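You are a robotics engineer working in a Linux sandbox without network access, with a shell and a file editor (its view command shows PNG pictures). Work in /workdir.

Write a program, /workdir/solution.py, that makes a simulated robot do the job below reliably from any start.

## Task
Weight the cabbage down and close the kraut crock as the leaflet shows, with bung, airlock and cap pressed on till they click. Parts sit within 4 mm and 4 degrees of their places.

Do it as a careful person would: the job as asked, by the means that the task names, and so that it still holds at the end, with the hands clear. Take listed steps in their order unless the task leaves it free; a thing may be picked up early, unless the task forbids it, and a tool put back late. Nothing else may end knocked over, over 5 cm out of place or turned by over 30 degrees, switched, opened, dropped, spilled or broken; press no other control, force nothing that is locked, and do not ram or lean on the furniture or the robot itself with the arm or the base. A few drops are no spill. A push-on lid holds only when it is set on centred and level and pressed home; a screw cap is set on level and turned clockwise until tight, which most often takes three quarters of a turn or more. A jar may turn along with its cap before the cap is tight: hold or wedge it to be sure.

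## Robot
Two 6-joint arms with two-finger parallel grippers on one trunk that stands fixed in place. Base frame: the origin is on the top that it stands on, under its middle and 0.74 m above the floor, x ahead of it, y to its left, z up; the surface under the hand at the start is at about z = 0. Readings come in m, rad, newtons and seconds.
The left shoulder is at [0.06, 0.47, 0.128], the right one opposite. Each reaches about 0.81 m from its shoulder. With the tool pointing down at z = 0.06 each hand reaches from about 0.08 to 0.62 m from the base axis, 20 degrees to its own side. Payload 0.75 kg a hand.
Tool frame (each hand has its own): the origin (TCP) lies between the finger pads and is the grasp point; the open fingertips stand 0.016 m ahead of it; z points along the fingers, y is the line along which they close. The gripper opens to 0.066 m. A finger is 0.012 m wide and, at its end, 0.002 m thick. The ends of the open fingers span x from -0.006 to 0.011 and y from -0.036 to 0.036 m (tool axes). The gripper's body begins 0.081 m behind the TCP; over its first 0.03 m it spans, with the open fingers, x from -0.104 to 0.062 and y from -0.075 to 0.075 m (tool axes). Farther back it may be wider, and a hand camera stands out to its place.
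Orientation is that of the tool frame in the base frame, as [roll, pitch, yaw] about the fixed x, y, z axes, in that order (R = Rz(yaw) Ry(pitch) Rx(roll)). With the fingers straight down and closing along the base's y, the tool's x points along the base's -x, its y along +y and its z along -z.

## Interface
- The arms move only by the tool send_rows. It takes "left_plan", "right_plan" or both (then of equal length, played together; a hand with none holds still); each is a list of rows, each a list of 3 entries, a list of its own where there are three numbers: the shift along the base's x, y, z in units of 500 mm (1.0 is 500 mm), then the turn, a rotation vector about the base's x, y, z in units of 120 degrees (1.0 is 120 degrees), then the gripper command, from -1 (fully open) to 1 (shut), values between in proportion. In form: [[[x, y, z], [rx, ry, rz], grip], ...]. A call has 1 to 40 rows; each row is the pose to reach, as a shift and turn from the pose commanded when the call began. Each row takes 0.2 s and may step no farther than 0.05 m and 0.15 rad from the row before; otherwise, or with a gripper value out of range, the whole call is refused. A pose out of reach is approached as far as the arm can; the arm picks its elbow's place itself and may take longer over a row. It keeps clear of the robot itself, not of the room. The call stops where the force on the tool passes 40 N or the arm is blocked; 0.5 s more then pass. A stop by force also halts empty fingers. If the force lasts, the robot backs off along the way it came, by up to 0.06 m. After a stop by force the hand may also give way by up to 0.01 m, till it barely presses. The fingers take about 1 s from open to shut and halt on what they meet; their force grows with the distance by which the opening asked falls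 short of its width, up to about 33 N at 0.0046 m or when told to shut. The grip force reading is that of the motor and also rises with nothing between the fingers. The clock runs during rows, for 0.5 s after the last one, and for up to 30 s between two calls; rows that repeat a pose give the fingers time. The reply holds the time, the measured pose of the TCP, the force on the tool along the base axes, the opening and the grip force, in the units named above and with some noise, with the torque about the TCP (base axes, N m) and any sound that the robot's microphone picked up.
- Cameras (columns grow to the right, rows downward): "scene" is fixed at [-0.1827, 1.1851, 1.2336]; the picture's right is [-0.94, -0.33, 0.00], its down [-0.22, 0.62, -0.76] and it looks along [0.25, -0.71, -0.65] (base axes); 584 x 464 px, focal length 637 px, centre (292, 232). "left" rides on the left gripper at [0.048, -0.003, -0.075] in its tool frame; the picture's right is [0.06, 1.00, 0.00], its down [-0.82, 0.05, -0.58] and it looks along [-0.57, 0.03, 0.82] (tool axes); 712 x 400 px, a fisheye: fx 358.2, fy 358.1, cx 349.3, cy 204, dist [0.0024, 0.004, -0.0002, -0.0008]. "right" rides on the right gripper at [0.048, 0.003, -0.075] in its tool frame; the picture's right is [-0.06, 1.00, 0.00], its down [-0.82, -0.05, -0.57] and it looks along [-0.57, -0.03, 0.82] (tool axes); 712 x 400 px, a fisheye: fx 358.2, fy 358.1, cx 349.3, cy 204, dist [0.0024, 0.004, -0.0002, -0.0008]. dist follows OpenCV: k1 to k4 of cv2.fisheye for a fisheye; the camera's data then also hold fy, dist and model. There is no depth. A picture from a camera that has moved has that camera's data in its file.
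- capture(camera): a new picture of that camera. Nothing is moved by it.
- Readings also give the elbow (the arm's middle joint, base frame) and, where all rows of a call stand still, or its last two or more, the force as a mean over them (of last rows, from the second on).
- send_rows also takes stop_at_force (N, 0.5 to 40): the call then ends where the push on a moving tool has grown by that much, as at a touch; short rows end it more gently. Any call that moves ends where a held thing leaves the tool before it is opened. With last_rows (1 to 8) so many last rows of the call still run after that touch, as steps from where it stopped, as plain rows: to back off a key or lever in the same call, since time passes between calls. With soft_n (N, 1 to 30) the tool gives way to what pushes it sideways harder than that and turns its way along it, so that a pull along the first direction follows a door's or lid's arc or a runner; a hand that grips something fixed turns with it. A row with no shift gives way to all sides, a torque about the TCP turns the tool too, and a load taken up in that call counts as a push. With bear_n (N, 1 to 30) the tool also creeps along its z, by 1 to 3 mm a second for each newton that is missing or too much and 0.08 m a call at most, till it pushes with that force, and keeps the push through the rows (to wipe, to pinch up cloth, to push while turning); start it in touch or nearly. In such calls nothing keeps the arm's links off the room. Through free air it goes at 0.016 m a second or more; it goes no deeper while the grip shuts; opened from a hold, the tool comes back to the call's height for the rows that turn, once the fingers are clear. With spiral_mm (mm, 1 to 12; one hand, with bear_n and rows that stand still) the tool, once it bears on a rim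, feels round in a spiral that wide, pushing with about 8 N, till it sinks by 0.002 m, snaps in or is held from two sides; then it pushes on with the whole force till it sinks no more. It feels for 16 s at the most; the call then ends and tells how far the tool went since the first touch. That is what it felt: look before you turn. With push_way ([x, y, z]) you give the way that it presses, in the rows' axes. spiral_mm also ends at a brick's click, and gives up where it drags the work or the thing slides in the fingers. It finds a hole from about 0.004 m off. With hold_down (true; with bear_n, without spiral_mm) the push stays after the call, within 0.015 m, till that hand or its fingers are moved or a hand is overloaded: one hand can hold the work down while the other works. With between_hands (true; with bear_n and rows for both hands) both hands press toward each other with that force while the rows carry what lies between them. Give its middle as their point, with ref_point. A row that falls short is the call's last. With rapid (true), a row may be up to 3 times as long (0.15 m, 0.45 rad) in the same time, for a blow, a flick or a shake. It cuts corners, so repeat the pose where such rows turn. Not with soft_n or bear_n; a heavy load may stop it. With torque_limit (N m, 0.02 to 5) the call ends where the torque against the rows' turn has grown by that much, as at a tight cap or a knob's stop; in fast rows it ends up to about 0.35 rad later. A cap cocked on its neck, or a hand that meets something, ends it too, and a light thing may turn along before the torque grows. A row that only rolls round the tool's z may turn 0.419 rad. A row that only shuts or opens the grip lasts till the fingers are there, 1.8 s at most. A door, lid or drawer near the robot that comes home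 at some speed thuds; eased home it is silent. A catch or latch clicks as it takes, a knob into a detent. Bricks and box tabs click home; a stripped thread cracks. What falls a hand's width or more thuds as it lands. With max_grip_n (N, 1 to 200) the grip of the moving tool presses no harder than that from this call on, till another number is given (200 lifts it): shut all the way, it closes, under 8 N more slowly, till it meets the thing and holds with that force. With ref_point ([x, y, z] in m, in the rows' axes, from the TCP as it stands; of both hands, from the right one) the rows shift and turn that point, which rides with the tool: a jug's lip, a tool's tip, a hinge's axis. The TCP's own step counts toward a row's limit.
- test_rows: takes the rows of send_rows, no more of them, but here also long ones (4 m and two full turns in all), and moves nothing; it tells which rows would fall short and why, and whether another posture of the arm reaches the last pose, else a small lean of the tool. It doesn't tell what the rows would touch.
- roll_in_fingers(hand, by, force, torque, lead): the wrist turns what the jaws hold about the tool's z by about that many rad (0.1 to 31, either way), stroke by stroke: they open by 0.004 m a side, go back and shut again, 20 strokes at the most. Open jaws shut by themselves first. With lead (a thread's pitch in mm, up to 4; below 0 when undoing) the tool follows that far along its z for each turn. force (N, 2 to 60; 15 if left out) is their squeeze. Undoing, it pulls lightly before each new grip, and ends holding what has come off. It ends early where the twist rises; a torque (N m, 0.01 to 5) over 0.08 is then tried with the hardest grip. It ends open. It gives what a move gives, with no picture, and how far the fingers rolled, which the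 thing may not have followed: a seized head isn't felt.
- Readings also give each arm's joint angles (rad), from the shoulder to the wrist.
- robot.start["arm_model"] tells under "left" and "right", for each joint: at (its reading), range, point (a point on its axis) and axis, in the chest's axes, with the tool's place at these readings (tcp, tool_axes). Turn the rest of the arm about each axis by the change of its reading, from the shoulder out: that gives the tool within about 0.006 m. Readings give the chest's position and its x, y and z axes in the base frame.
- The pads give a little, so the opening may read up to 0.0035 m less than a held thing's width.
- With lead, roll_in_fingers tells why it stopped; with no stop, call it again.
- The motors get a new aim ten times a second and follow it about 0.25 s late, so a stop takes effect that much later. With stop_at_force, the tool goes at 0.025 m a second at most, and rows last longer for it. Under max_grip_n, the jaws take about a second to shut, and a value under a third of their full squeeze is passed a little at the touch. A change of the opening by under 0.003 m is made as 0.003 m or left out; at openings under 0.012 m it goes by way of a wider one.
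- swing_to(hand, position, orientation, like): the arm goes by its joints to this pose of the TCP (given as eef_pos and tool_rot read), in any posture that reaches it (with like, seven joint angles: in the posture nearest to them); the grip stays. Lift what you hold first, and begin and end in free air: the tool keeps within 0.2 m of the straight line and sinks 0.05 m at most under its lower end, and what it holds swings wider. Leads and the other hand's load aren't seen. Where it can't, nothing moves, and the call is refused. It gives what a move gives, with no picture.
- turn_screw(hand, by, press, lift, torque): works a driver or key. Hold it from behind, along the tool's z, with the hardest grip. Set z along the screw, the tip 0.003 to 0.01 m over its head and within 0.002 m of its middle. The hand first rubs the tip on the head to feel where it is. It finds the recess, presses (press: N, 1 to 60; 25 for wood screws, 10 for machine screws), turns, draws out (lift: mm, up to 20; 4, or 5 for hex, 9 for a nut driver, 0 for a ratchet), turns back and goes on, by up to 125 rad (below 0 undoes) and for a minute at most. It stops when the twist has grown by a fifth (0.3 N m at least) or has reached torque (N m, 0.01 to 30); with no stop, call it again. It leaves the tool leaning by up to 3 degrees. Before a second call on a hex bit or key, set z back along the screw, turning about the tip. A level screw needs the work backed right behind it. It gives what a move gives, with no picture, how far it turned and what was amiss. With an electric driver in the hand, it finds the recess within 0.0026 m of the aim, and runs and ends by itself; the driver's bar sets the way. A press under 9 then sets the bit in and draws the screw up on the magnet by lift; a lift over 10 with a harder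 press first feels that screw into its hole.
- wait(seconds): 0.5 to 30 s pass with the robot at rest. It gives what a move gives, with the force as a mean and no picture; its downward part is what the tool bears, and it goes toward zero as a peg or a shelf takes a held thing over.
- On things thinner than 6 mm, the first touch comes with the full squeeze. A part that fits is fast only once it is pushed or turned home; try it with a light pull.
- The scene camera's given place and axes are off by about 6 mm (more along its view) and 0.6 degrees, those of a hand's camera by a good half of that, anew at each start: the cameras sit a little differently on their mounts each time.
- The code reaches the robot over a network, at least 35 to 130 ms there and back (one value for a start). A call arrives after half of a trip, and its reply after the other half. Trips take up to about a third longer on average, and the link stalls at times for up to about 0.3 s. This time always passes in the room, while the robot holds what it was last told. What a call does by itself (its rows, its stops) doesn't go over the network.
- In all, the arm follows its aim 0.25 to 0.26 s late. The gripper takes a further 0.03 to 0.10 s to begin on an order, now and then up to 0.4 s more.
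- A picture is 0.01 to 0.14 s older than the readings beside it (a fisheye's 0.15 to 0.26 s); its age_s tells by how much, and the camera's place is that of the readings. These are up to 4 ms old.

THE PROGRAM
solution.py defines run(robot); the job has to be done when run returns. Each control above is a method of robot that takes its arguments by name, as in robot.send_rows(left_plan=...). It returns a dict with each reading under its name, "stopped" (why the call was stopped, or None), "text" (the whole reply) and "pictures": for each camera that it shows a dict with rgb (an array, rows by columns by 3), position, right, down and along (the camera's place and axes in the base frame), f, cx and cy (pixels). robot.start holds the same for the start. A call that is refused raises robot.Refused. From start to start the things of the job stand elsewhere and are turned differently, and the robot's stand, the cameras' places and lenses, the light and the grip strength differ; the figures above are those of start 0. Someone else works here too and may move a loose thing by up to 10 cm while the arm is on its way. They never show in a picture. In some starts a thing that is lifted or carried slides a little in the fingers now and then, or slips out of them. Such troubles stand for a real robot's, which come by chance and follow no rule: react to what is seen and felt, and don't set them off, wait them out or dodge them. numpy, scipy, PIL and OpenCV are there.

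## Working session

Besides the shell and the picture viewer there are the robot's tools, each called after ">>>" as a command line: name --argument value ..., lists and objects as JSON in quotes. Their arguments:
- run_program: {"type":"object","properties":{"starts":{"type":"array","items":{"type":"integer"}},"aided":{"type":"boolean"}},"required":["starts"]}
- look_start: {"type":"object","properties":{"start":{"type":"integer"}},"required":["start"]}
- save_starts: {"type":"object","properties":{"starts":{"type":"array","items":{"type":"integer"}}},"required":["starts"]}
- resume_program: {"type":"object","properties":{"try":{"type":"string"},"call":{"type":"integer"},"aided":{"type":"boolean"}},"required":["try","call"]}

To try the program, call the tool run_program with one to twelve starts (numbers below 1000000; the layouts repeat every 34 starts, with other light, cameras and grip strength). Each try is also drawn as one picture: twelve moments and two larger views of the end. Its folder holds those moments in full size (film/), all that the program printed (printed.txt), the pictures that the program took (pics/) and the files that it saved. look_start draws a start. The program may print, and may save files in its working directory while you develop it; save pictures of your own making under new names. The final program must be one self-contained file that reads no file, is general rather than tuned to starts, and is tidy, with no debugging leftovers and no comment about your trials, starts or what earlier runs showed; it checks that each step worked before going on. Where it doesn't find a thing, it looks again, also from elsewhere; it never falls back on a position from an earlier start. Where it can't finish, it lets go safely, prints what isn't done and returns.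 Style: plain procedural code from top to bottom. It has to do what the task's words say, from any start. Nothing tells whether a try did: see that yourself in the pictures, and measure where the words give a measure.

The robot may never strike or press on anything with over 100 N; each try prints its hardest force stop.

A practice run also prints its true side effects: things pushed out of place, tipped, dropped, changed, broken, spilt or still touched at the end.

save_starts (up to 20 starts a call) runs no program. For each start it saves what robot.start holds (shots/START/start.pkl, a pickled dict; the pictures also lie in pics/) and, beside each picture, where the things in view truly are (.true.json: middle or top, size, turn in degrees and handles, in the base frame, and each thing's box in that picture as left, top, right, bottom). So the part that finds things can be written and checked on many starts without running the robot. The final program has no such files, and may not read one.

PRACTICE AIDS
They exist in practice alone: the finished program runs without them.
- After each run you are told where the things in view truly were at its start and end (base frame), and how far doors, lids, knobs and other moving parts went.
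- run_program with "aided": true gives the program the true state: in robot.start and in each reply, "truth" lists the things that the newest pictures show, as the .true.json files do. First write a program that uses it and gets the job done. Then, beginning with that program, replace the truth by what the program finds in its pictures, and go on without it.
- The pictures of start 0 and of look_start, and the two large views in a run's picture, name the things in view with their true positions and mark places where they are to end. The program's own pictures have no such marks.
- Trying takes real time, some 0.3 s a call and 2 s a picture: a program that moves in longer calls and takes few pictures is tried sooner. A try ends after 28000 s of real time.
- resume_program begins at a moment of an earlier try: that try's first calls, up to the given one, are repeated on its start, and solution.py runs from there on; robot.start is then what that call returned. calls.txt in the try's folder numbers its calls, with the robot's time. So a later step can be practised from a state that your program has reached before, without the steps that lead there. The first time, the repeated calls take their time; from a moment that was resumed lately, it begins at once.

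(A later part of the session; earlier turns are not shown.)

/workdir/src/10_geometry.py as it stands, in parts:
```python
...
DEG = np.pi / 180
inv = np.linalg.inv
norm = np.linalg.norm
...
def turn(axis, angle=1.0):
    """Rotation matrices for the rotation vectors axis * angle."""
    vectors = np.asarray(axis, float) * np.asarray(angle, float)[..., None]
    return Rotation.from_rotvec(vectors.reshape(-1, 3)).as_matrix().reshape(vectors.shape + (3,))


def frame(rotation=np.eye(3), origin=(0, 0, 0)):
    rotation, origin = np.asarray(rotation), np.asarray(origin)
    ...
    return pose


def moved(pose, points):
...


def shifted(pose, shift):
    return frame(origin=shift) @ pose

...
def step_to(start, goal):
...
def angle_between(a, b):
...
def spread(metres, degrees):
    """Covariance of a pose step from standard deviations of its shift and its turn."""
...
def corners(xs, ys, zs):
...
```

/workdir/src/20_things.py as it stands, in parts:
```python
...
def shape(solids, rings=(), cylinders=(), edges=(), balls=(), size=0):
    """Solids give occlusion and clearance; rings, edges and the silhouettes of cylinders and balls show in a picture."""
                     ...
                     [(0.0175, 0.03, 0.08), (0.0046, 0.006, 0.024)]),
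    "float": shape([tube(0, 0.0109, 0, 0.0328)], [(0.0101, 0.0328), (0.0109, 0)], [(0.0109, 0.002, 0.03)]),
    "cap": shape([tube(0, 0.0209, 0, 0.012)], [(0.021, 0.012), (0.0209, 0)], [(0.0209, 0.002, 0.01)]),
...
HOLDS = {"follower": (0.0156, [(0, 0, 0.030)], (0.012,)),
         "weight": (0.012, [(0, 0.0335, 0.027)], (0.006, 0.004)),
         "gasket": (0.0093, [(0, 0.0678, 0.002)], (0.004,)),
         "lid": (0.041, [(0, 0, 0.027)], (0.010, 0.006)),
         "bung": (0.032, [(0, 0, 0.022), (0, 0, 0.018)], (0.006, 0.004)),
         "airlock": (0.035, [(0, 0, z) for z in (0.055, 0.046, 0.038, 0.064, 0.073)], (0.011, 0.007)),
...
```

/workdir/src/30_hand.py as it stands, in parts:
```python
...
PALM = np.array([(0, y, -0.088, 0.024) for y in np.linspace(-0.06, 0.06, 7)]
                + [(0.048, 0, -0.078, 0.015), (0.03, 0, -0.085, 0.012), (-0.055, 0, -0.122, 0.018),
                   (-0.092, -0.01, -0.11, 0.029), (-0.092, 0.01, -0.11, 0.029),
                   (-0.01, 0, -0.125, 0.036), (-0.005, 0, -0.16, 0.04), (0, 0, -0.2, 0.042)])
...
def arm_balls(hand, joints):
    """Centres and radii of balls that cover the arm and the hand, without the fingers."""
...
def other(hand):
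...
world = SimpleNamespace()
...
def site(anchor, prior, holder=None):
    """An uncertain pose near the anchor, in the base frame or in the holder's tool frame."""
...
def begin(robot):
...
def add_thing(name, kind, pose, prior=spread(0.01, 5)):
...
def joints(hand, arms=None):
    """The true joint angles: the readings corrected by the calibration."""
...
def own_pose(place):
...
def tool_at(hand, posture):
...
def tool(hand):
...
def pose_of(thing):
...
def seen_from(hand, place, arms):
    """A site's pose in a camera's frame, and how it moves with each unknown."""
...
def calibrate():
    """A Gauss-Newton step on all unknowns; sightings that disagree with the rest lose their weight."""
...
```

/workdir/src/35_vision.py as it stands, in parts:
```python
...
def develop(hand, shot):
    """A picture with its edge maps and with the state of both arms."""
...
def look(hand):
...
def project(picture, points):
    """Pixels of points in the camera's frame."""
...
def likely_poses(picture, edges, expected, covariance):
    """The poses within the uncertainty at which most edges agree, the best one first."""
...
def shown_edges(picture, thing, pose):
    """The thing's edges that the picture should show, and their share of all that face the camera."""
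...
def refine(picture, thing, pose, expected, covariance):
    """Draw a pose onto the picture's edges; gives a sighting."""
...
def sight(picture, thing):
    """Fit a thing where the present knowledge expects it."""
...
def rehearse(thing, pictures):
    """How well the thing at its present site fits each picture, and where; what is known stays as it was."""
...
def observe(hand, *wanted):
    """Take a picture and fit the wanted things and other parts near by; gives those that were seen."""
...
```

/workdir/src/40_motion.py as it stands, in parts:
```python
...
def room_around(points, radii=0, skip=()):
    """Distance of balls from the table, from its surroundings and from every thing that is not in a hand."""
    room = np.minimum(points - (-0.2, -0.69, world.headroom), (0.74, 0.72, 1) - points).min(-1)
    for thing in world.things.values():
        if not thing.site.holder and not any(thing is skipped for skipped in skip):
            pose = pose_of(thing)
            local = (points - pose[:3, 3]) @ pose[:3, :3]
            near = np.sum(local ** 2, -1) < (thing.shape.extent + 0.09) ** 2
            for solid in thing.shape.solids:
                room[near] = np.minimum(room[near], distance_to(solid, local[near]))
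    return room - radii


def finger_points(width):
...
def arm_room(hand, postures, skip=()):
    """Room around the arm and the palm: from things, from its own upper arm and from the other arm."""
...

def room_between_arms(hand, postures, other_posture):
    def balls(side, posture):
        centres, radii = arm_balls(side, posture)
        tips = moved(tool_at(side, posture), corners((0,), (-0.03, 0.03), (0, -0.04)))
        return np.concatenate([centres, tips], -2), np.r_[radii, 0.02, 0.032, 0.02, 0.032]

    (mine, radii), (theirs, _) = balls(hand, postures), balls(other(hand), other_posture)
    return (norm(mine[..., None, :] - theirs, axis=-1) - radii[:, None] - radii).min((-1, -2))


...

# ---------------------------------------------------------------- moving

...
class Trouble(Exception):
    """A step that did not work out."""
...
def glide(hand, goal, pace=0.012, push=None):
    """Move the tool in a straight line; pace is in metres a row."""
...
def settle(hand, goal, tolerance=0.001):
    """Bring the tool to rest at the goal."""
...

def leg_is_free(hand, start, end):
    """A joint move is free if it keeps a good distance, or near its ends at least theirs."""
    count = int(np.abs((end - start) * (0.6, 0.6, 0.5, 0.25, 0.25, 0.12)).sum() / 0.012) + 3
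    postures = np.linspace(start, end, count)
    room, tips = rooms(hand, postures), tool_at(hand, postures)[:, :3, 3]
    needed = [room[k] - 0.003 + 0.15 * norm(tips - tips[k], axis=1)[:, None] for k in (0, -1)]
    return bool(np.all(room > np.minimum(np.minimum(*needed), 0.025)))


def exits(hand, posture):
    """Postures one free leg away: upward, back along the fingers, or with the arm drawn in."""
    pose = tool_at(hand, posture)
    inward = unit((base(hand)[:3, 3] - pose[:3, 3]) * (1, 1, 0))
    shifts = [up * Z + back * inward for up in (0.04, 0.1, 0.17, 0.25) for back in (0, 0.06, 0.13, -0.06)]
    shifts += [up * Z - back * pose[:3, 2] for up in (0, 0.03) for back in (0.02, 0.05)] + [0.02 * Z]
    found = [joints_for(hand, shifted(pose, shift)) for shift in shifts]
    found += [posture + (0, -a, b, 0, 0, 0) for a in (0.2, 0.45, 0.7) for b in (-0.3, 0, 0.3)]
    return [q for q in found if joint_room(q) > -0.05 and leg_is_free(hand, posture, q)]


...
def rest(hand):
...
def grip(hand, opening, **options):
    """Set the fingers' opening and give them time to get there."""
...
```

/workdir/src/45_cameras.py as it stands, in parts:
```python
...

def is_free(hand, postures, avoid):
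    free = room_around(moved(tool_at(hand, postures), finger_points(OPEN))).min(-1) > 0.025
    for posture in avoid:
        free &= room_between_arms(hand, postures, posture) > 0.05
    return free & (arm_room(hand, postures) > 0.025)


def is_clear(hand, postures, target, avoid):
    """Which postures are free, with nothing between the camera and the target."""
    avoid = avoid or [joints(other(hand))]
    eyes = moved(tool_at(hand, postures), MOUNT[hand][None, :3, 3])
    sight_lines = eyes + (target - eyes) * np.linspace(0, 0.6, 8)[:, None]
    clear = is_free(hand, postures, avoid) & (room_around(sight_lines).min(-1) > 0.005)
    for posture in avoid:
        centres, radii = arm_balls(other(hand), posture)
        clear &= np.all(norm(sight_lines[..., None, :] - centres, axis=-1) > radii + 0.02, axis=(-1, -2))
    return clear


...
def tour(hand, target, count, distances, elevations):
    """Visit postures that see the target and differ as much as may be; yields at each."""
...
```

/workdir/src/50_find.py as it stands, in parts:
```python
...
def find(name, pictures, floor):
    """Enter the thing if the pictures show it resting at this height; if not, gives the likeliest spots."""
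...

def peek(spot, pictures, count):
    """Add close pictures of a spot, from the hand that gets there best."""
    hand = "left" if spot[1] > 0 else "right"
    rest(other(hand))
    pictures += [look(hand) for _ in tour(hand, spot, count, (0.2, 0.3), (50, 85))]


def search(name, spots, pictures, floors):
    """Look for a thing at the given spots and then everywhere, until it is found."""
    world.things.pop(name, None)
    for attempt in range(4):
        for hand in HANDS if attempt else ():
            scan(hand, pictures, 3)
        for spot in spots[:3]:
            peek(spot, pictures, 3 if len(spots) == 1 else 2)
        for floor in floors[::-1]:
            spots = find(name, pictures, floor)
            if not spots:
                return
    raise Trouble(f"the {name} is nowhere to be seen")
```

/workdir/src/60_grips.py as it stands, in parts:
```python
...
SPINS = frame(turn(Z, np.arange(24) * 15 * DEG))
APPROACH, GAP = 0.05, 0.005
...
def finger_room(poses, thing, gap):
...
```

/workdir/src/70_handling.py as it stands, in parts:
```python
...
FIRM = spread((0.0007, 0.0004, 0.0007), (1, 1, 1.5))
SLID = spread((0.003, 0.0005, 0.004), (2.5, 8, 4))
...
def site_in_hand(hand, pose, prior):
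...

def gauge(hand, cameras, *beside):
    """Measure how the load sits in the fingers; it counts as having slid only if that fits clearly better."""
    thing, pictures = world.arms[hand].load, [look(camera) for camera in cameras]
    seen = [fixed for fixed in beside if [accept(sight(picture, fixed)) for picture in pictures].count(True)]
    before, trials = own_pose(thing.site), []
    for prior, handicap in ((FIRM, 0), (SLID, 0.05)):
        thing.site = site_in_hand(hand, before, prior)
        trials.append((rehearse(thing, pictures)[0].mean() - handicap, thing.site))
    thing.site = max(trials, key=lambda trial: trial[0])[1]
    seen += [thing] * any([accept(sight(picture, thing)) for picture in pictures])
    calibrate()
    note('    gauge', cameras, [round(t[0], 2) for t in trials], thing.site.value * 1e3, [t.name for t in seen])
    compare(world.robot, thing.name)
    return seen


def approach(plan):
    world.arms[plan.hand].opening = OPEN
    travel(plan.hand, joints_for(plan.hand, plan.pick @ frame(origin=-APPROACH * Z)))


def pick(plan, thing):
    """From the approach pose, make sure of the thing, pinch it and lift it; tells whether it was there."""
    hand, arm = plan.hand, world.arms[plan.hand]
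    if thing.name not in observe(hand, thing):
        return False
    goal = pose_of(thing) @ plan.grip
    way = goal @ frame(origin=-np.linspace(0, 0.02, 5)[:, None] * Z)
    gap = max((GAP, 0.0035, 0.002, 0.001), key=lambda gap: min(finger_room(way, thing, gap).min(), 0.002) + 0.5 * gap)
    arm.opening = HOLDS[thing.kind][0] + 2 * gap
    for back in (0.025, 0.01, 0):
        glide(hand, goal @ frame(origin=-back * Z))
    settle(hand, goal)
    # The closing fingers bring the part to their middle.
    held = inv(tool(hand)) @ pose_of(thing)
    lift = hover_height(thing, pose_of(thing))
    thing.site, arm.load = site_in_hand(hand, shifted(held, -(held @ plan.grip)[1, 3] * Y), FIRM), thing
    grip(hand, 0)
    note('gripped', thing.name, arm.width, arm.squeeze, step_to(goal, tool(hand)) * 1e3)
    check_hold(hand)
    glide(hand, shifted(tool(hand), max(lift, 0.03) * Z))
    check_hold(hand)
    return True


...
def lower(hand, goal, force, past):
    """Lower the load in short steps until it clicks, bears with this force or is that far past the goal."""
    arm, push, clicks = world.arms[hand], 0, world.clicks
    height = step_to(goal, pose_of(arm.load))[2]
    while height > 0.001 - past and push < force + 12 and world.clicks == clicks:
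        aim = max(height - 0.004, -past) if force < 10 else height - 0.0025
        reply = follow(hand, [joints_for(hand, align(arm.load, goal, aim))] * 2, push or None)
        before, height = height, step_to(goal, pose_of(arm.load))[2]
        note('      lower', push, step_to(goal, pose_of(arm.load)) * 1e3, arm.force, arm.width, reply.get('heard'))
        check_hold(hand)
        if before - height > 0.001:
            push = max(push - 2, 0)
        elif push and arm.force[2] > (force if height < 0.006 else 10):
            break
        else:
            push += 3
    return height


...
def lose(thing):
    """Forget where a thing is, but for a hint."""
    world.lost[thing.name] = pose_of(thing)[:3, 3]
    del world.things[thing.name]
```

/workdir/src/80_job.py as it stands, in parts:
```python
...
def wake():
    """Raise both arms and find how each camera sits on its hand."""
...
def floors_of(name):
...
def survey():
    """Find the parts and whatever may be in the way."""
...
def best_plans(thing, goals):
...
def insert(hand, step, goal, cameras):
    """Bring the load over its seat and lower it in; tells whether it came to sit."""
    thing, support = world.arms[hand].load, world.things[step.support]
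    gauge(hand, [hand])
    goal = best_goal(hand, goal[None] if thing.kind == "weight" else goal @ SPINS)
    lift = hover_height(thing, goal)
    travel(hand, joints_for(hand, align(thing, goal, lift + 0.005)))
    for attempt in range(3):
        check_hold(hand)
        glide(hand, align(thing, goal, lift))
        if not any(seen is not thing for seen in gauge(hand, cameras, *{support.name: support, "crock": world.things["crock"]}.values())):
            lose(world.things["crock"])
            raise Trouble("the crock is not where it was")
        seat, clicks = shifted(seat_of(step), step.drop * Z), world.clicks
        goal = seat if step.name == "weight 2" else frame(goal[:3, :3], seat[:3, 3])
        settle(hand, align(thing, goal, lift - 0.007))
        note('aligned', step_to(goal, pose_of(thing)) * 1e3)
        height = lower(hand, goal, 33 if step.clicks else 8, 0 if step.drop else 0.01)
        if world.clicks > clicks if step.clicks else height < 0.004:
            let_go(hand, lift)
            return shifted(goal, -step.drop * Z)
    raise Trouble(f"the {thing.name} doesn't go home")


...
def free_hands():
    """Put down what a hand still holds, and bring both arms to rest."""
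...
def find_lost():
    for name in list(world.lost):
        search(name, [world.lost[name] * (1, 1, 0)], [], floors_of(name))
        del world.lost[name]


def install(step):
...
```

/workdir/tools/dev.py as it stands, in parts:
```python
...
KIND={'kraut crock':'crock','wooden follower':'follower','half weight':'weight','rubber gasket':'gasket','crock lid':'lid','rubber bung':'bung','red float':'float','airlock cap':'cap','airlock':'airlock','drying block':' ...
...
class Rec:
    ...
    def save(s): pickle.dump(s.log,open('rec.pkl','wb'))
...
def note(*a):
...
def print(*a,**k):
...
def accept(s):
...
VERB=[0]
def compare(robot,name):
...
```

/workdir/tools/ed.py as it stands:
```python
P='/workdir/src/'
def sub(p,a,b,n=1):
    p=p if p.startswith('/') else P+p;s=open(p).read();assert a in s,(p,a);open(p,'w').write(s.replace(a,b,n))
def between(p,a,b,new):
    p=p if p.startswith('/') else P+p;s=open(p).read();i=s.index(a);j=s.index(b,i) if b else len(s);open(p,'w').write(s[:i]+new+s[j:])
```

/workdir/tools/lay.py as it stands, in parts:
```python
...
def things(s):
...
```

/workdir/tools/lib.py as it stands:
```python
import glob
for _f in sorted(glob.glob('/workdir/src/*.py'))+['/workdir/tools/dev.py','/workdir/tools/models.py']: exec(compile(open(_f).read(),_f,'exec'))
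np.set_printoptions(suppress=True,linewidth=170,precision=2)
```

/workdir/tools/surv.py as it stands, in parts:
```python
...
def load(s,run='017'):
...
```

```bash
cd /workdir; export OMP_NUM_THREADS=1 OPENBLAS_NUM_THREADS=1; grep -v "  find" runs/021_start181/log.txt | head -62 | cut -c1-150 | awk 'NR<14 || NR>36'; echo; python tools/calls.py 021_start186 322 334 float | cut -c1-150; echo;  grep -B4 -A3 "float is not" runs/021_start185/log.txt | cut -c1-200
```

```text
[67 350s] == follower 2.3654 None
[68 354s]    left lean 7.4476 7.5 [-1.   0.1  2.2 -0.1  0.8 -2.1] [-1.2  0.6  1.2  0.1  1.3  2.2]
[75 366s] gripped follower 0.0147 32.9 [-0.3 -0.3 -0.2 -0.6 -0.4  0.3]
[77 370s]     gauge ['left'] [np.float64(0.54), np.float64(0.49)] [ 0.5 -0.  -0.4  1.7  6.5 -0.6] ['follower']
[77 370s]    TRUTH follower [0.225, 0.178, 0.047] [0.025, 0.069] tilt 0 yaw -108.0 | est [226.4 177.   26.1] tilt 0.7
[82 391s]     gauge ['right', 'left'] [np.float64(0.2), np.float64(0.15)] [0. 0. 0. 0. 0. 0.] ['crock']
[82 391s]    TRUTH follower [0.27, -0.007, 0.155] [0.108, 0.203] tilt 22 yaw 4.0 | est [273.1  -7.7 133.6] tilt 0.3
[87 397s] aligned [-0.6 -0.1 53.   1.6  3.2  1.9]
[88 398s]       lower 0 [-0.8  0.5 47.   3.1  4.9 -0.5] [  7.4 -17.6   2.8] 0.0147 None
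[89 400s]       lower 0 [ 1.1  0.2 44.2  1.5 -1.9 -0.8] [  6.2 -11.9   2.6] 0.0147 None
[90 402s]       lower 0 [ 0.5 -0.6 41.  -0.9 -3.3 -3.3] [  6.5 -16.    3.6] 0.0147 None
[91 403s]       lower 0 [ 0.4 -0.5 38.3 -2.3 -5.  -3.7] [  6.1 -12.8   3.8] 0.0147 None
[92 404s]       lower 0 [ 0.7 -0.7 35.1 -5.8 -2.1 -0.3] [  5.4 -14.8   6.4] 0.0147 None
[119 443s]    TRUTH follower [0.266, -0.009, 0.15] [0.095, 0.204] tilt 29 yaw 3.0 | est [268.1  -9.  127.7] tilt 0.7
[124 448s] aligned [ 0.1 -1.2 53.  -0.5 -2.6 -1.3]
[125 449s]       lower 0 [-0.5  0.5 44.5  6.  -1.1 -3.3] [  7.5 -18.6   3.2] 0.0145 None
[126 450s]       lower 0 [ 0.   0.7 41.6  4.1  3.5 -0.8] [  6.2 -14.7   2.8] 0.0145 None
[127 452s]       lower 0 [ 0.2 -0.  37.2 -2.6  2.1  4.1] [  5.8 -15.9   2.4] 0.0145 None
[128 453s]       lower 0 [ 0.2 -0.2 32.2 -2.2 -5.1 -0.1] [  6.1 -14.9   3.6] 0.0145 None
[129 455s]       lower 0 [ 0.5 -0.3 28.6 -2.5 -6.  -0.4] [  4.3 -10.8   4. ] 0.0145 None
[130 456s]       lower 0 [ 0.4 -0.4 27.9 -5.6 -2.2 -0.9] [ 1.1 -3.7  3. ] 0.0145 None
[131 457s]       lower 3 [ 0.5 -0.5 27.3 -6.7 -2.  -1.1] [-0.9  1.4  4.2] 0.0145 None
[132 458s]       lower 6 [ 0.5 -0.4 27.2 -6.8 -2.   0.9] [ 3.7 -7.9 13.2] 0.0145 None
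follower: the follower doesn't go home
[135 470s]     gauge ['left'] [np.float64(0.2), np.float64(0.15)] [0. 0. 0. 0. 0. 0.] []
[135 470s]    TRUTH follower [0.269, -0.009, 0.153] [0.096, 0.21] tilt 33 yaw 3.0 | est [270.8  -9.1 130.5] tilt 0.2
[138 486s]     gauge ['left'] [np.float64(0.2), np.float64(0.15)] [0. 0. 0. 0. 0. 0.] []
[138 486s]    TRUTH follower [0.139, 0.221, 0.053] [-0.005, 0.111] tilt 33 yaw -162.0 | est [140.4 221.4  31.5] tilt 0.5
[140 489s]       lower 0 [ 0.6 -1.   5.8  0.7 -1.6  1.5] [ 0.8 -0.6  4.6] 0.0149 None
[141 491s]       lower 0 [ 0.3 -0.2  2.3  0.6 -1.5  1.2] [ 2.3 -2.   6.8] 0.0149 None
[142 492s]       lower 0 [ 0.4 -0.3 -0.5 -0.3 -1.5 -0.8] [ 1.3 -1.3 11. ] 0.0149 None
[143 493s]       lower 0 [ 0.5 -0.4 -1.7 -6.2 -3.6 -0.1] [ 2.1 -0.4 19. ] 0.0149 None
[144 495s]       lower 0 [  0.4  -0.7  -3.  -10.1  -4.8  -1.7] [ 1.5  3.4 20.7] 0.0149 None
[145 496s]       lower 0 [ 0.2 -0.1 -4.8 -6.3 -3.5 -0.3] [-0.8  5.7 19.4] 0.0149 None
[146 497s]       lower 0 [ 0.2 -0.2 -5.1 -5.3 -3.5  1.6] [-2.3  7.7 16.9] 0.0149 None
[156 519s] == follower 2.1981 None
[156 520s]    left lean 8.0679 7.5 [-1.1 -0.   2.3 -0.1  0.9 -0.9] [-1.2  0.6  1.2  0.1  1.3  2.2]
[164 534s] gripped follower 0.0145 33.1 [-0.5  0.1 -0.5  0.4 -1.8 -1.2]
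[166 537s]     gauge ['left'] [np.float64(0.55), np.float64(0.5)] [-0.1 -0.   0.1 -0.7  1.9 -3.2] ['follower']

322 706.2 right 3 [ 0.32  -0.244  0.051] [0.8 1.  3.9] 0.0317 0.1   [([0.246, -0.246, 0.017], 0)]
323 707.4 right 3 [ 0.318 -0.243  0.041] [-0.2  0.   4.5] 0.0317 0.1   [([0.246, -0.246, 0.017], 0)]
324 709.2 right 4 [ 0.317 -0.243  0.041] [ 0.3 -0.6  2.5] 0.0 25.5   [([0.246, -0.246, 0.017], 0)]
325 714.7 left 24 [0.285 0.472 0.378] [ 1.8 -0.1 -4.4] 0.0655 0.1   [([0.246, -0.246, 0.017], 0)]
326 722.2 right 34 [ 0.276 -0.467  0.374] [ 0.5  0.7 -5.2] 0.0655 0.1   [([0.246, -0.246, 0.017], 0)]
327 730.7 right 37 [ 0.264 -0.306  0.14 ] [-0.5  1.2  3.8] 0.0655 0.1   [([0.246, -0.246, 0.017], 0)]
328 733.9 right 13 [ 0.225 -0.279  0.107] [-1.3 -0.3  3.7] 0.0655 0.0   [([0.246, -0.246, 0.017], 0)]
329 pic right [([0.246, -0.246, 0.017], 0)]
330 743.9 right 40 [ 0.25  -0.305  0.071] [-4.4 -3.8 -0.5] 0.0655 0.1   [([0.246, -0.246, 0.017], 0)]
331 749.5 right 25 [ 0.312 -0.27   0.117] [-3.8 -1.   0.4] 0.0655 0.1   [([0.246, -0.246, 0.017], 0)]
332 754.3 right 21 [ 0.304 -0.309  0.109] [7.5 1.4 0.3] 0.0655 0.0   [([0.246, -0.246, 0.017], 0)]
333 pic right [([0.246, -0.246, 0.017], 0)]

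[321 872s] seated? airlock 2 [0.1 0.1 0.1] 0.1091
[321 872s]    TRUTH airlock [0.279, 0.0, 0.189] [0.148, 0.23] tilt 0 yaw -75.0 | est [280.9   0.1 147.7] tilt 0.1
[321 872s] == float 3.018 None
[321 872s]    right lean 22.5758 22.5 [ 0.6  0.   2.3 -0.4  1.  -0.9] [1.  0.4 1.  0.3 1.5 2.3]
float: the float is not where it was
[336 912s]   find float 0 [(np.float64(2.67), [0.83, 0.8, 0.76], [315.0, -386.0])]
[336 912s] == float 3.0225 None
[336 912s]    right lean 22.5352 22.5 [ 0.6  0.1  2.2 -0.4  1.1 -0.8] [1.  0.4 1.  0.3 1.5 2.3]
```

```bash
cd /workdir; export OMP_NUM_THREADS=1 OPENBLAS_NUM_THREADS=1; python tools/calls.py 021_start186 316 323 float | cut -c1-150; echo; python tools/calls.py 021_start185 321 327 float | cut -c1-150;  ls runs/021_start185/*.pkl runs/021_start186/*.pkl; for s in 182:66:72:follower 184:212:219:lid; do IFS=: read a b c d <<< $s; python tools/calls.py 021_start$a $b $c $d | cut -c1-150; done
```

```text
316 pic right [([0.317, -0.241, 0.017], 0)]
317 695.5 right 34 [ 0.302 -0.208  0.104] [ 6.3  4.  -1.8] 0.0659 0.0   [([0.317, -0.241, 0.017], 0)]
318 699.0 right 14 [ 0.328 -0.252  0.088] [ 7.3  4.4 -1. ] 0.0659 0.2   [([0.317, -0.241, 0.017], 0)]
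319 702.9 left 15 [0.225 0.083 0.256] [-7.9  4.8 -0.3] 0.0655 0.0   [([0.317, -0.241, 0.017], 0)]
320 pic right [([0.317, -0.241, 0.017], 0)]
321 705.0 right 5 [ 0.322 -0.247  0.065] [ 1.  -0.1  4.9] 0.0317 0.0   [([0.246, -0.246, 0.017], 0)]
322 706.2 right 3 [ 0.32  -0.244  0.051] [0.8 1.  3.9] 0.0317 0.1   [([0.246, -0.246, 0.017], 0)]

321 pic right [([0.312, -0.386, 0.017], 0)]
322 695.6 right 34 [ 0.284 -0.322  0.073] [ 6.8  6.8 -1.6] 0.0658 0.1   [([0.312, -0.386, 0.017], 0)]
323 698.4 right 11 [ 0.309 -0.361  0.084] [ 7.1  6.  -2. ] 0.0658 0.0   [([0.312, -0.386, 0.017], 0)]
324 701.1 left 9 [0.29  0.092 0.257] [10.6 -6.   0.1] 0.066 0.1   [([0.312, -0.386, 0.017], 0)]
325 pic right [([0.312, -0.386, 0.017], 0)]
326 709.0 left 35 [0.276 0.48  0.38 ] [ 1.4  0.3 -6.3] 0.066 0.0   [([0.312, -0.386, 0.017], 0)]
runs/021_start185/rec.pkl
runs/021_start185/world_325.pkl
runs/021_start186/rec.pkl
runs/021_start186/world_324.pkl
66 257.9 right 31 [ 0.103 -0.027  0.24 ] [-1.9 12.2  3.2] 0.0659 0.1   [([0.188, 0.155, 0.022], 0)]
67 pic right [([0.188, 0.155, 0.022], 0)]
68 265.4 left 31 [0.269 0.209 0.153] [ 0.1 -0.8  5. ] 0.0659 0.1   [([0.188, 0.155, 0.022], 0)]
69 269.2 left 16 [0.184 0.163 0.083] [ 1.8 -2.1  3.5] 0.0659 0.1   [([0.241, 0.165, 0.022], 0)]
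70 pic left [([0.241, 0.165, 0.022], 0)]
71 276.3 left 30 [0.327 0.392 0.307] [-0.1  0.2 -6.7] 0.0659 0.0   [([0.241, 0.165, 0.022], 0)]
212 pic left [([0.139, -0.293, 0.019], 0)]
213 481.7 left 33 [0.291 0.463 0.379] [ 7.4 -0.8  7. ] 0.066 0.0   [([0.139, -0.293, 0.019], 0)]
214 490.4 right 35 [ 0.126 -0.273  0.099] [4.7 7.3 1.2] 0.066 0.1   [([0.178, -0.32, 0.019], 0)]
215 493.4 right 12 [ 0.135 -0.276  0.079] [0.2 0.6 4.7] 0.066 0.2   [([0.19, -0.329, 0.019], 0)]
216 502.4 left 40 [0.296 0.01  0.157] [ 2.9 -1.7  2. ] 0.066 0.0   [([0.19, -0.329, 0.019], 0)]
217 pic right [([0.19, -0.329, 0.019], 0)]
218 511.4 left 40 [0.291 0.463 0.376] [ 1.5  0.2 -7. ] 0.066 0.1   [([0.19, -0.329, 0.019], 0)]
```

```bash
cd /workdir; export OMP_NUM_THREADS=1 OPENBLAS_NUM_THREADS=1; python tools/again.py 021_start185 324 >/dev/null; cat > /tmp/t.py <<'E'
exec(open('/workdir/tools/lib.py').read())
d='/workdir/runs/021_start185/'
vars(world).update(pickle.load(open(d+'world_end.pkl','rb')));world.robot=None
L=pickle.load(open(d+'rec.pkl','rb'));p=develop('right',L[325][2]['pictures']['right'])
t=world.things['float'];e,sl=seen_from('right',t.site,p.arms);print(pose_of(t)[:3,3],np.sqrt(np.diag(sl@world.covariance@sl.T))*1e3)
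im=cv2.resize(p.rgb,None,fx=2,fy=2)
ed,sh=shown_edges(p,t,e);print(sh,len(ed))
for u in project(p,moved(e,ed[:,:3])): cv2.circle(im,tuple((u*2+.5).round().astype(int)),1,(0,255,0),-1)
s=sight(p,t);print(s and (s.quality,s.surprise,s.share))
if s:
  for u in s.pixels: cv2.circle(im,tuple((u*2+.5).round().astype(int)),1,(0,0,255),-1)
cv2.imwrite('/tmp/a.png',im[100:600,400:1000,::-1])
E
python /tmp/t.py
```

```text
[ 0.31 -0.39 -0.  ] [  0.6    0.52   0.51   5.54  25.69 114.57]
1.0 49
(np.float64(0.6086235152998404), np.float64(1.418879673080707), 1.0)
```

View /tmp/a.png

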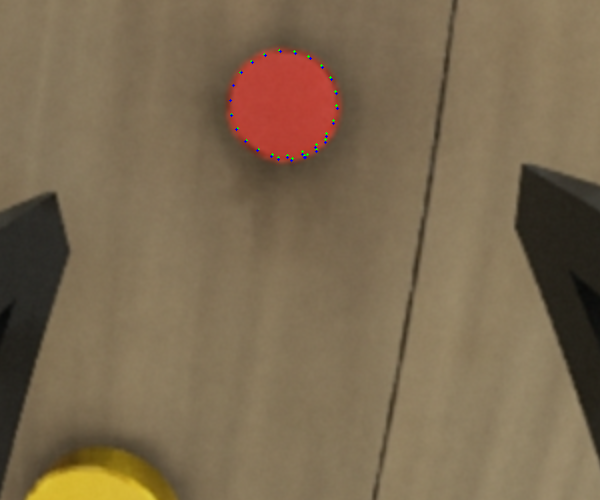

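```bash
cd /workdir; export OMP_NUM_THREADS=1 OPENBLAS_NUM_THREADS=1; cat >> /tmp/t.py <<'E'
for k in range(12):
    s=sight(p,t);print(s and (round(s.quality,2),round(s.surprise,1),s.share),end=' ')
print()
cov=sl@world.covariance@sl.T+spread(0.0005,.5)
for pose in likely_poses(p,ed,e,cov)[:3]:
    s=refine(p,t,pose,e,cov);print(step_to(e,pose)*1e3,s and (s.quality,s.surprise,step_to(e,s.found)*1e3))
print(inv(e)[:3,3])
VERB[0]=1
class R:
    def capture(s,camera): return L[325][2]
world.robot=R();print(observe('right',t))
E
python /tmp/t.py | sed 's/np.float64//g'
```

```text
[ 0.31 -0.39 -0.  ] [  0.6    0.52   0.51   5.54  25.69 114.57]
1.0 49
((0.6086235152998404), (1.418879673080707), 1.0)
((0.41), (2.4), 1.0) ((0.23), (3.0), 1.0) ((0.32), (3.7), 1.0) ((0.23), (2.9), 1.0) ((0.59), (2.2), 1.0) ((0.23), (2.7), 1.0) ((0.23), (2.8), 1.0) ((0.61), (2.9), 1.0) ((0.6), (2.4), 1.0) ((0.23), (2.8), 1.0) ((0.6), (2.2), 1.0) ((0.26), (2.9), 1.0) 
[   0.      0.25    0.5     6.19   50.33 -187.33] ((0.22686721878124785), (2.8970262901323816), array([ -0.05,   0.45,  -0.45, -13.18,   6.52,   0.09]))
[ -1.42   0.23   1.02  16.28 -74.37 206.31] ((0.22730379884027158), (3.0067961554139044), array([ -0.02,   0.44,  -0.47, -13.44,   6.78,   0.35]))
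[ 0.07  0.34  0.1   1.13 -3.32 13.69] ((0.2266075011657423), (2.825207947966081), array([ -0.08,   0.46,  -0.44, -12.82,   6.73,  -0.06]))
[-0.01  0.01  0.17]
       right ['float'] q0.23 s3 v1.00 False
       right ['cap'] q0.80 s1 v0.92 True
['cap']
```

```bash
cd /workdir; cat > tools/snaps.py <<'E'
import sys,glob,re,os
for d in sorted(sum([glob.glob(f'/workdir/runs/{a}_start*') for a in sys.argv[1:]],[])):
    f=d+'/log.txt' if os.path.exists(d+'/log.txt') else d+'/printed.txt';L=[l for l in open(f) if ' lower ' in l];o=[]
    for a,b in zip(L,L[1:]):
        if 'snap' in b or 'click' in b:
            v=lambda l:[float(x) for x in re.findall(r'-?\d+\.?\d*',l.split('lower')[1])]
            A,B=v(a),v(b);o.append(f'p{B[0]:.0f} h{A[3]:.1f}>{B[3]:.1f} F{A[9]:.0f}|{(A[7]**2+A[8]**2+A[9]**2)**.5:.0f}>{B[9]:.0f}|{(B[7]**2+B[8]**2+B[9]**2)**.5:.0f}')
    print(d[-3:],'   '.join(o))
E
python tools/snaps.py 020 021
```

```text
138 p36 h0.6>0.0 F21|22>17|19   p21 h0.9>0.3 F15|16>16|16   p21 h0.9>-0.1 F14|14>20|22
142 p30 h2.6>1.9 F16|16>23|26   p24 h0.9>0.1 F21|21>18|18   p25 h0.8>-0.2 F10|14>22|24
145 p23 h0.6>0.0 F20|20>20|20   p21 h0.8>-0.1 F15|16>22|22   p25 h1.1>0.2 F9|12>10|13
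155 p25 h0.6>-0.2 F18|20>19|20   p21 h1.0>0.0 F16|17>19|19   p27 h0.8>-0.2 F13|13>18|18
165 p21 h-0.9>-2.1 F18|19>20|20   p27 h1.0>0.1 F21|23>25|25
166 p24 h0.1>-0.3 F17|18>20|21   p24 h0.6>-0.2 F21|21>22|22   p19 h1.6>0.2 F3|8>7|9
170 
173 p34 h1.1>-0.0 F15|18>21|21   p31 h0.7>-0.2 F19|20>22|23   p21 h1.2>-0.0 F8|11>18|18
175 p18 h0.7>-0.3 F18|18>22|22   p21 h1.4>0.6 F17|18>17|18   p21 h1.1>0.5 F16|16>18|18
177 p25 h0.4>-0.7 F18|19>23|23   p24 h0.3>-0.2 F18|18>18|18   p15 h1.2>0.6 F9|10>7|11
178 p15 h0.8>-0.2 F12|13>10|13   p25 h1.0>0.0 F18|19>19|20   p18 h1.1>0.1 F7|9>18|20
180 p25 h0.7>-0.2 F18|18>19|20   p24 h0.5>-0.3 F20|20>19|19   p18 h0.9>0.2 F14|16>6|8
181 p24 h0.7>0.2 F15|18>20|20   p24 h0.5>-0.6 F20|20>20|23   p27 h0.6>-0.2 F16|16>10|14
182 p27 h1.2>0.3 F14|17>24|25   p21 h1.1>0.1 F18|19>17|18   p27 h1.3>0.3 F10|14>22|24
183 p18 h1.3>0.5 F14|14>18|19   p21 h0.6>-0.2 F16|17>20|20   p27 h1.1>0.5 F11|16>28|31
184 p20 h0.8>-0.3 F15|16>13|18   p21 h0.8>0.3 F17|17>17|17   p15 h1.4>0.5 F16|17>17|17
185 p26 h1.1>-0.1 F16|17>13|13   p27 h1.2>0.4 F19|19>24|24   p36 h0.8>-0.3 F14|17>19|20
186 p26 h0.9>0.1 F14|15>22|23   p24 h1.0>0.3 F20|20>22|22   p30 h1.0>0.4 F22|22>25|26
```

```bash
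cd /workdir; export OMP_NUM_THREADS=1 OPENBLAS_NUM_THREADS=1; cat > /tmp/e.py <<'E'
exec(open('/workdir/tools/ed.py').read())
sub('40_motion.py','(-0.2, -0.69, world.headroom)','(-0.2, -0.69, 0)')
between('40_motion.py','def room_between_arms','# ---------------------------------------------------------------- moving','''def load_points(hand):
    load = world.arms[hand].load
    return moved(own_pose(load.site), load.shape.skin) if load else np.zeros((1, 3))


def room_between_arms(hand, postures, other_posture):
    def balls(side, posture):
        centres, radii = arm_balls(side, posture)
        ends = np.vstack([corners((0,), (-0.03, 0.03), (0, -0.04)), load_points(side)[::4]])
        return (np.concatenate([centres, moved(tool_at(side, posture), ends)], -2),
                np.r_[radii, 0.02, 0.032, 0.02, 0.032, [0.01] * (len(ends) - 4)])

    (mine, radii), (theirs, their_radii) = balls(hand, postures), balls(other(hand), other_posture)
    return (norm(mine[..., None, :] - theirs, axis=-1) - radii[:, None] - their_radii).min((-1, -2))


def rooms(hand, postures, avoid=()):
    """Per posture, the room around the arm, the fingers and the load, from the other arm, and over things not yet found."""
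    tools = tool_at(hand, postures)
    fingers, load, palm = (moved(tools, points) for points in (finger_points(world.arms[hand].width), load_points(hand), PALM[:, :3]))
    between = np.min([room_between_arms(hand, postures, posture) for posture in avoid or [joints(other(hand))]], 0)
    heights = np.concatenate([fingers[..., 2], load[..., 2], palm[..., 2] - PALM[:, 3]], -1)
    return np.stack([arm_room(hand, postures), room_around(fingers).min(-1), room_around(load).min(-1),
                     between - 0.02, heights.min(-1) - world.headroom], -1)


''')
between('40_motion.py','def leg_is_free','def exits','''def leg_is_free(hand, start, end, tight_ends=(0, -1)):
    """A joint move is free if it keeps a good distance, or near a tight end at least that end's."""
    count = int(np.abs((end - start) * (0.6, 0.6, 0.5, 0.25, 0.25, 0.12)).sum() / 0.012) + 3
    postures = np.linspace(start, end, count)
    room, tips = rooms(hand, postures), tool_at(hand, postures)[:, :3, 3]
    needed = [room[k] - 0.003 + 0.15 * norm(tips - tips[k], axis=1)[:, None] for k in tight_ends]
    return bool(np.all(room > np.minimum(np.min(needed, 0), 0.025)))


''')
sub('40_motion.py','leg_is_free(hand, posture, q)]','leg_is_free(hand, posture, q, tight_ends=(0,))]')
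between('45_cameras.py','def is_free','def is_clear','''def is_free(hand, postures, avoid):
    return rooms(hand, postures, avoid).min(-1) > 0.026


''')
sub('20_things.py','[(0.0101, 0.0328), (0.0109, 0)]','[(0.0105, 0.0327), (0.0109, 0)]')
between('50_find.py','def peek(','def search','''def peek(spot, pictures, count):
    """Add close pictures of a spot, from the hand that gets there best."""
    hand = "left" if spot[1] > 0 else "right"
    rest(other(hand))
    nearest = max(0.2, world.headroom + 0.13 - spot[2])
    pictures += [look(hand) for _ in tour(hand, spot, count, (nearest, nearest + 0.1), (50, 85))]


''')
between('70_handling.py','def gauge(','def approach','''def gauge(hand, cameras, *beside):
    """Measure how the load sits in the fingers; gives the things seen. It has slid or swung only if that fits clearly better."""
    thing, pictures = world.arms[hand].load, [look(camera) for camera in cameras]
    seen = [fixed.name for fixed in beside if [accept(sight(picture, fixed)) for picture in pictures].count(True)]
    held = own_pose(thing.site)
    firm, slid = site_in_hand(hand, held, FIRM), site_in_hand(hand, held, SLID)

    def trial(place, swing, handicap):
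        thing.site, place.anchor = place, frame(turn(Y, swing), 0.01 * Z) @ shifted(held, -0.01 * Z)
        return rehearse(thing, pictures)[0].mean() - handicap, place, place.anchor

    trials = [trial(firm, 0, 0), trial(slid, 0, 0.05)]
    if max(merit for merit, _, _ in trials) < 0.34:
        trials += [trial(slid, side * swing * DEG, 0.09) for swing in range(10, 100, 10) for side in (1, -1)]
    _, thing.site, thing.site.anchor = max(trials, key=lambda trial: trial[0])
    seen += [thing.name] * any([accept(sight(picture, thing)) for picture in pictures])
    calibrate()
    note('    gauge', cameras, np.array([t[0] for t in trials]) * 100, step_to(held, own_pose(thing.site)) * 1e3, seen)
    compare(world.robot, thing.name)
    return seen


''')
between('70_handling.py','''    if thing.name not in observe(hand, thing):
        return False''','    settle(hand, goal)','''    for backs in ((0.025,), (0.01, 0)):
        if thing.name not in observe(hand, thing):
            return False
        goal = pose_of(thing) @ plan.grip
        way = goal @ frame(origin=-np.linspace(0, 0.02, 5)[:, None] * Z)
        gap = max((GAP, 0.0035, 0.002, 0.001), key=lambda gap: min(finger_room(way, thing, gap).min(), 0.002) + 0.5 * gap)
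        arm.opening = HOLDS[thing.kind][0] + 2 * gap
        for back in backs:
            glide(hand, goal @ frame(origin=-back * Z))
''')
sub('70_handling.py','push < force + 12','push < 1.3 * force + 12')
sub('70_handling.py','''    """Forget where a thing is, but for a hint."""
    world.lost[thing.name] = pose_of(thing)[:3, 3]
''','''    """Forget where a thing is, but for a hint; till it is found the arms stay over its height."""
    world.lost[thing.name] = pose_of(thing)[:3, 3]
    world.headroom = max(world.headroom, 0.085)
''')
sub('80_job.py','''        del world.lost[name]
''','''        del world.lost[name]
    world.headroom = 0
''')
sub('80_job.py','if not any(seen is not thing for seen in gauge','if not any(seen != thing.name for seen in gauge')
E
python /tmp/e.py; cat > exp/drops.py <<'E'
def truth_of(robot,kind,near):
    c=[x for _,_,r,_ in robot.log[-12:] for x in r.get('truth',[]) if KIND.get(x['name'])==kind and x['foot_top_z'][0]<.04]
    return min(c[::-1],key=lambda x:round(norm(np.array(x['centre'])-near),1)) if c else None
def run(robot):
    robot=Rec(robot);begin(robot);R=np.random.default_rng(int(abs(robot.start['left_eef_pos'][1])*1e6));data=[]
    try:
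        wake();survey()
        for name in ['gasket','weight 1','follower','lid','weight 2','cap','float','airlock','bung','gasket','cap','float','airlock','cap','float','bung']:
            if name not in world.things: continue
            thing=world.things[name];P=pose_of(thing)
            goal=frame(origin=pose_of(world.things['crock'])[:3,3]+(.14 if thing.kind in('gasket','lid','weight','follower') else .25)*Z)@SPINS
            plan=min(best_plans(thing,goal),key=lambda p:p.cost)
            if not np.isfinite(plan.cost): note('NOPLAN',name,P[:3,3],angle_between(P[:3,2],Z)/DEG);continue
            h=plan.hand;arm=world.arms[h]
            try:
                approach(plan)
                if not pick(plan,thing): raise Trouble('not there')
                up=R.uniform(0,.07);side=np.r_[R.normal(0,.015,2),0]
                glide(h,shifted(tool(h),up*Z+side*up/.07),.025)
                hgt=pose_of(thing)[2,3];arm.opening=HOLDS[thing.kind][0]+R.uniform(.004,.012)
                glide(h,shifted(tool(h),.03*Z+side),.02);grip(h,0);note('DROP',name,round(hgt,3),arm.width)
            except Trouble as t: note('TROUBLE',name,t)
            if not arm.load: lose(thing)
            free_hands()
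            if name not in world.lost: continue
            hint=world.lost.pop(name);pics=[];n0=len(robot.log);peek(hint*(1,1,0),pics,4)
            w=dict(vars(world));w.pop('robot');tr=truth_of(robot,thing.kind,hint)
            pickle.dump((w,name,hint,[(p.hand,p.arms) for p in pics],[i for i in range(n0,len(robot.log)) if robot.log[i][0]=='capture'],tr),open(f'drop_{n0}.pkl','wb'))
            for floor in floors_of(name)[::-1]:
                if not find(name,pics,floor): break
            got=name in world.things and pose_of(world.things[name])
            note('RESULT',name,tr and (tr['centre'],tr['tilt'],tr['foot_top_z']),'|',got is not False and ((got[:3,3]*1e3).round(),round(angle_between(got[:3,2],Z)/DEG)))
            if got is False and tr: add_thing('x'+name,thing.kind,frame(origin=np.array(tr['centre'])))
            world.headroom=0
    except Trouble as t: print('END',t)
    finally: robot.save()
E
python tools/build.py exp/drops.py; python -c "import solution"
```

```text
(no output)
```

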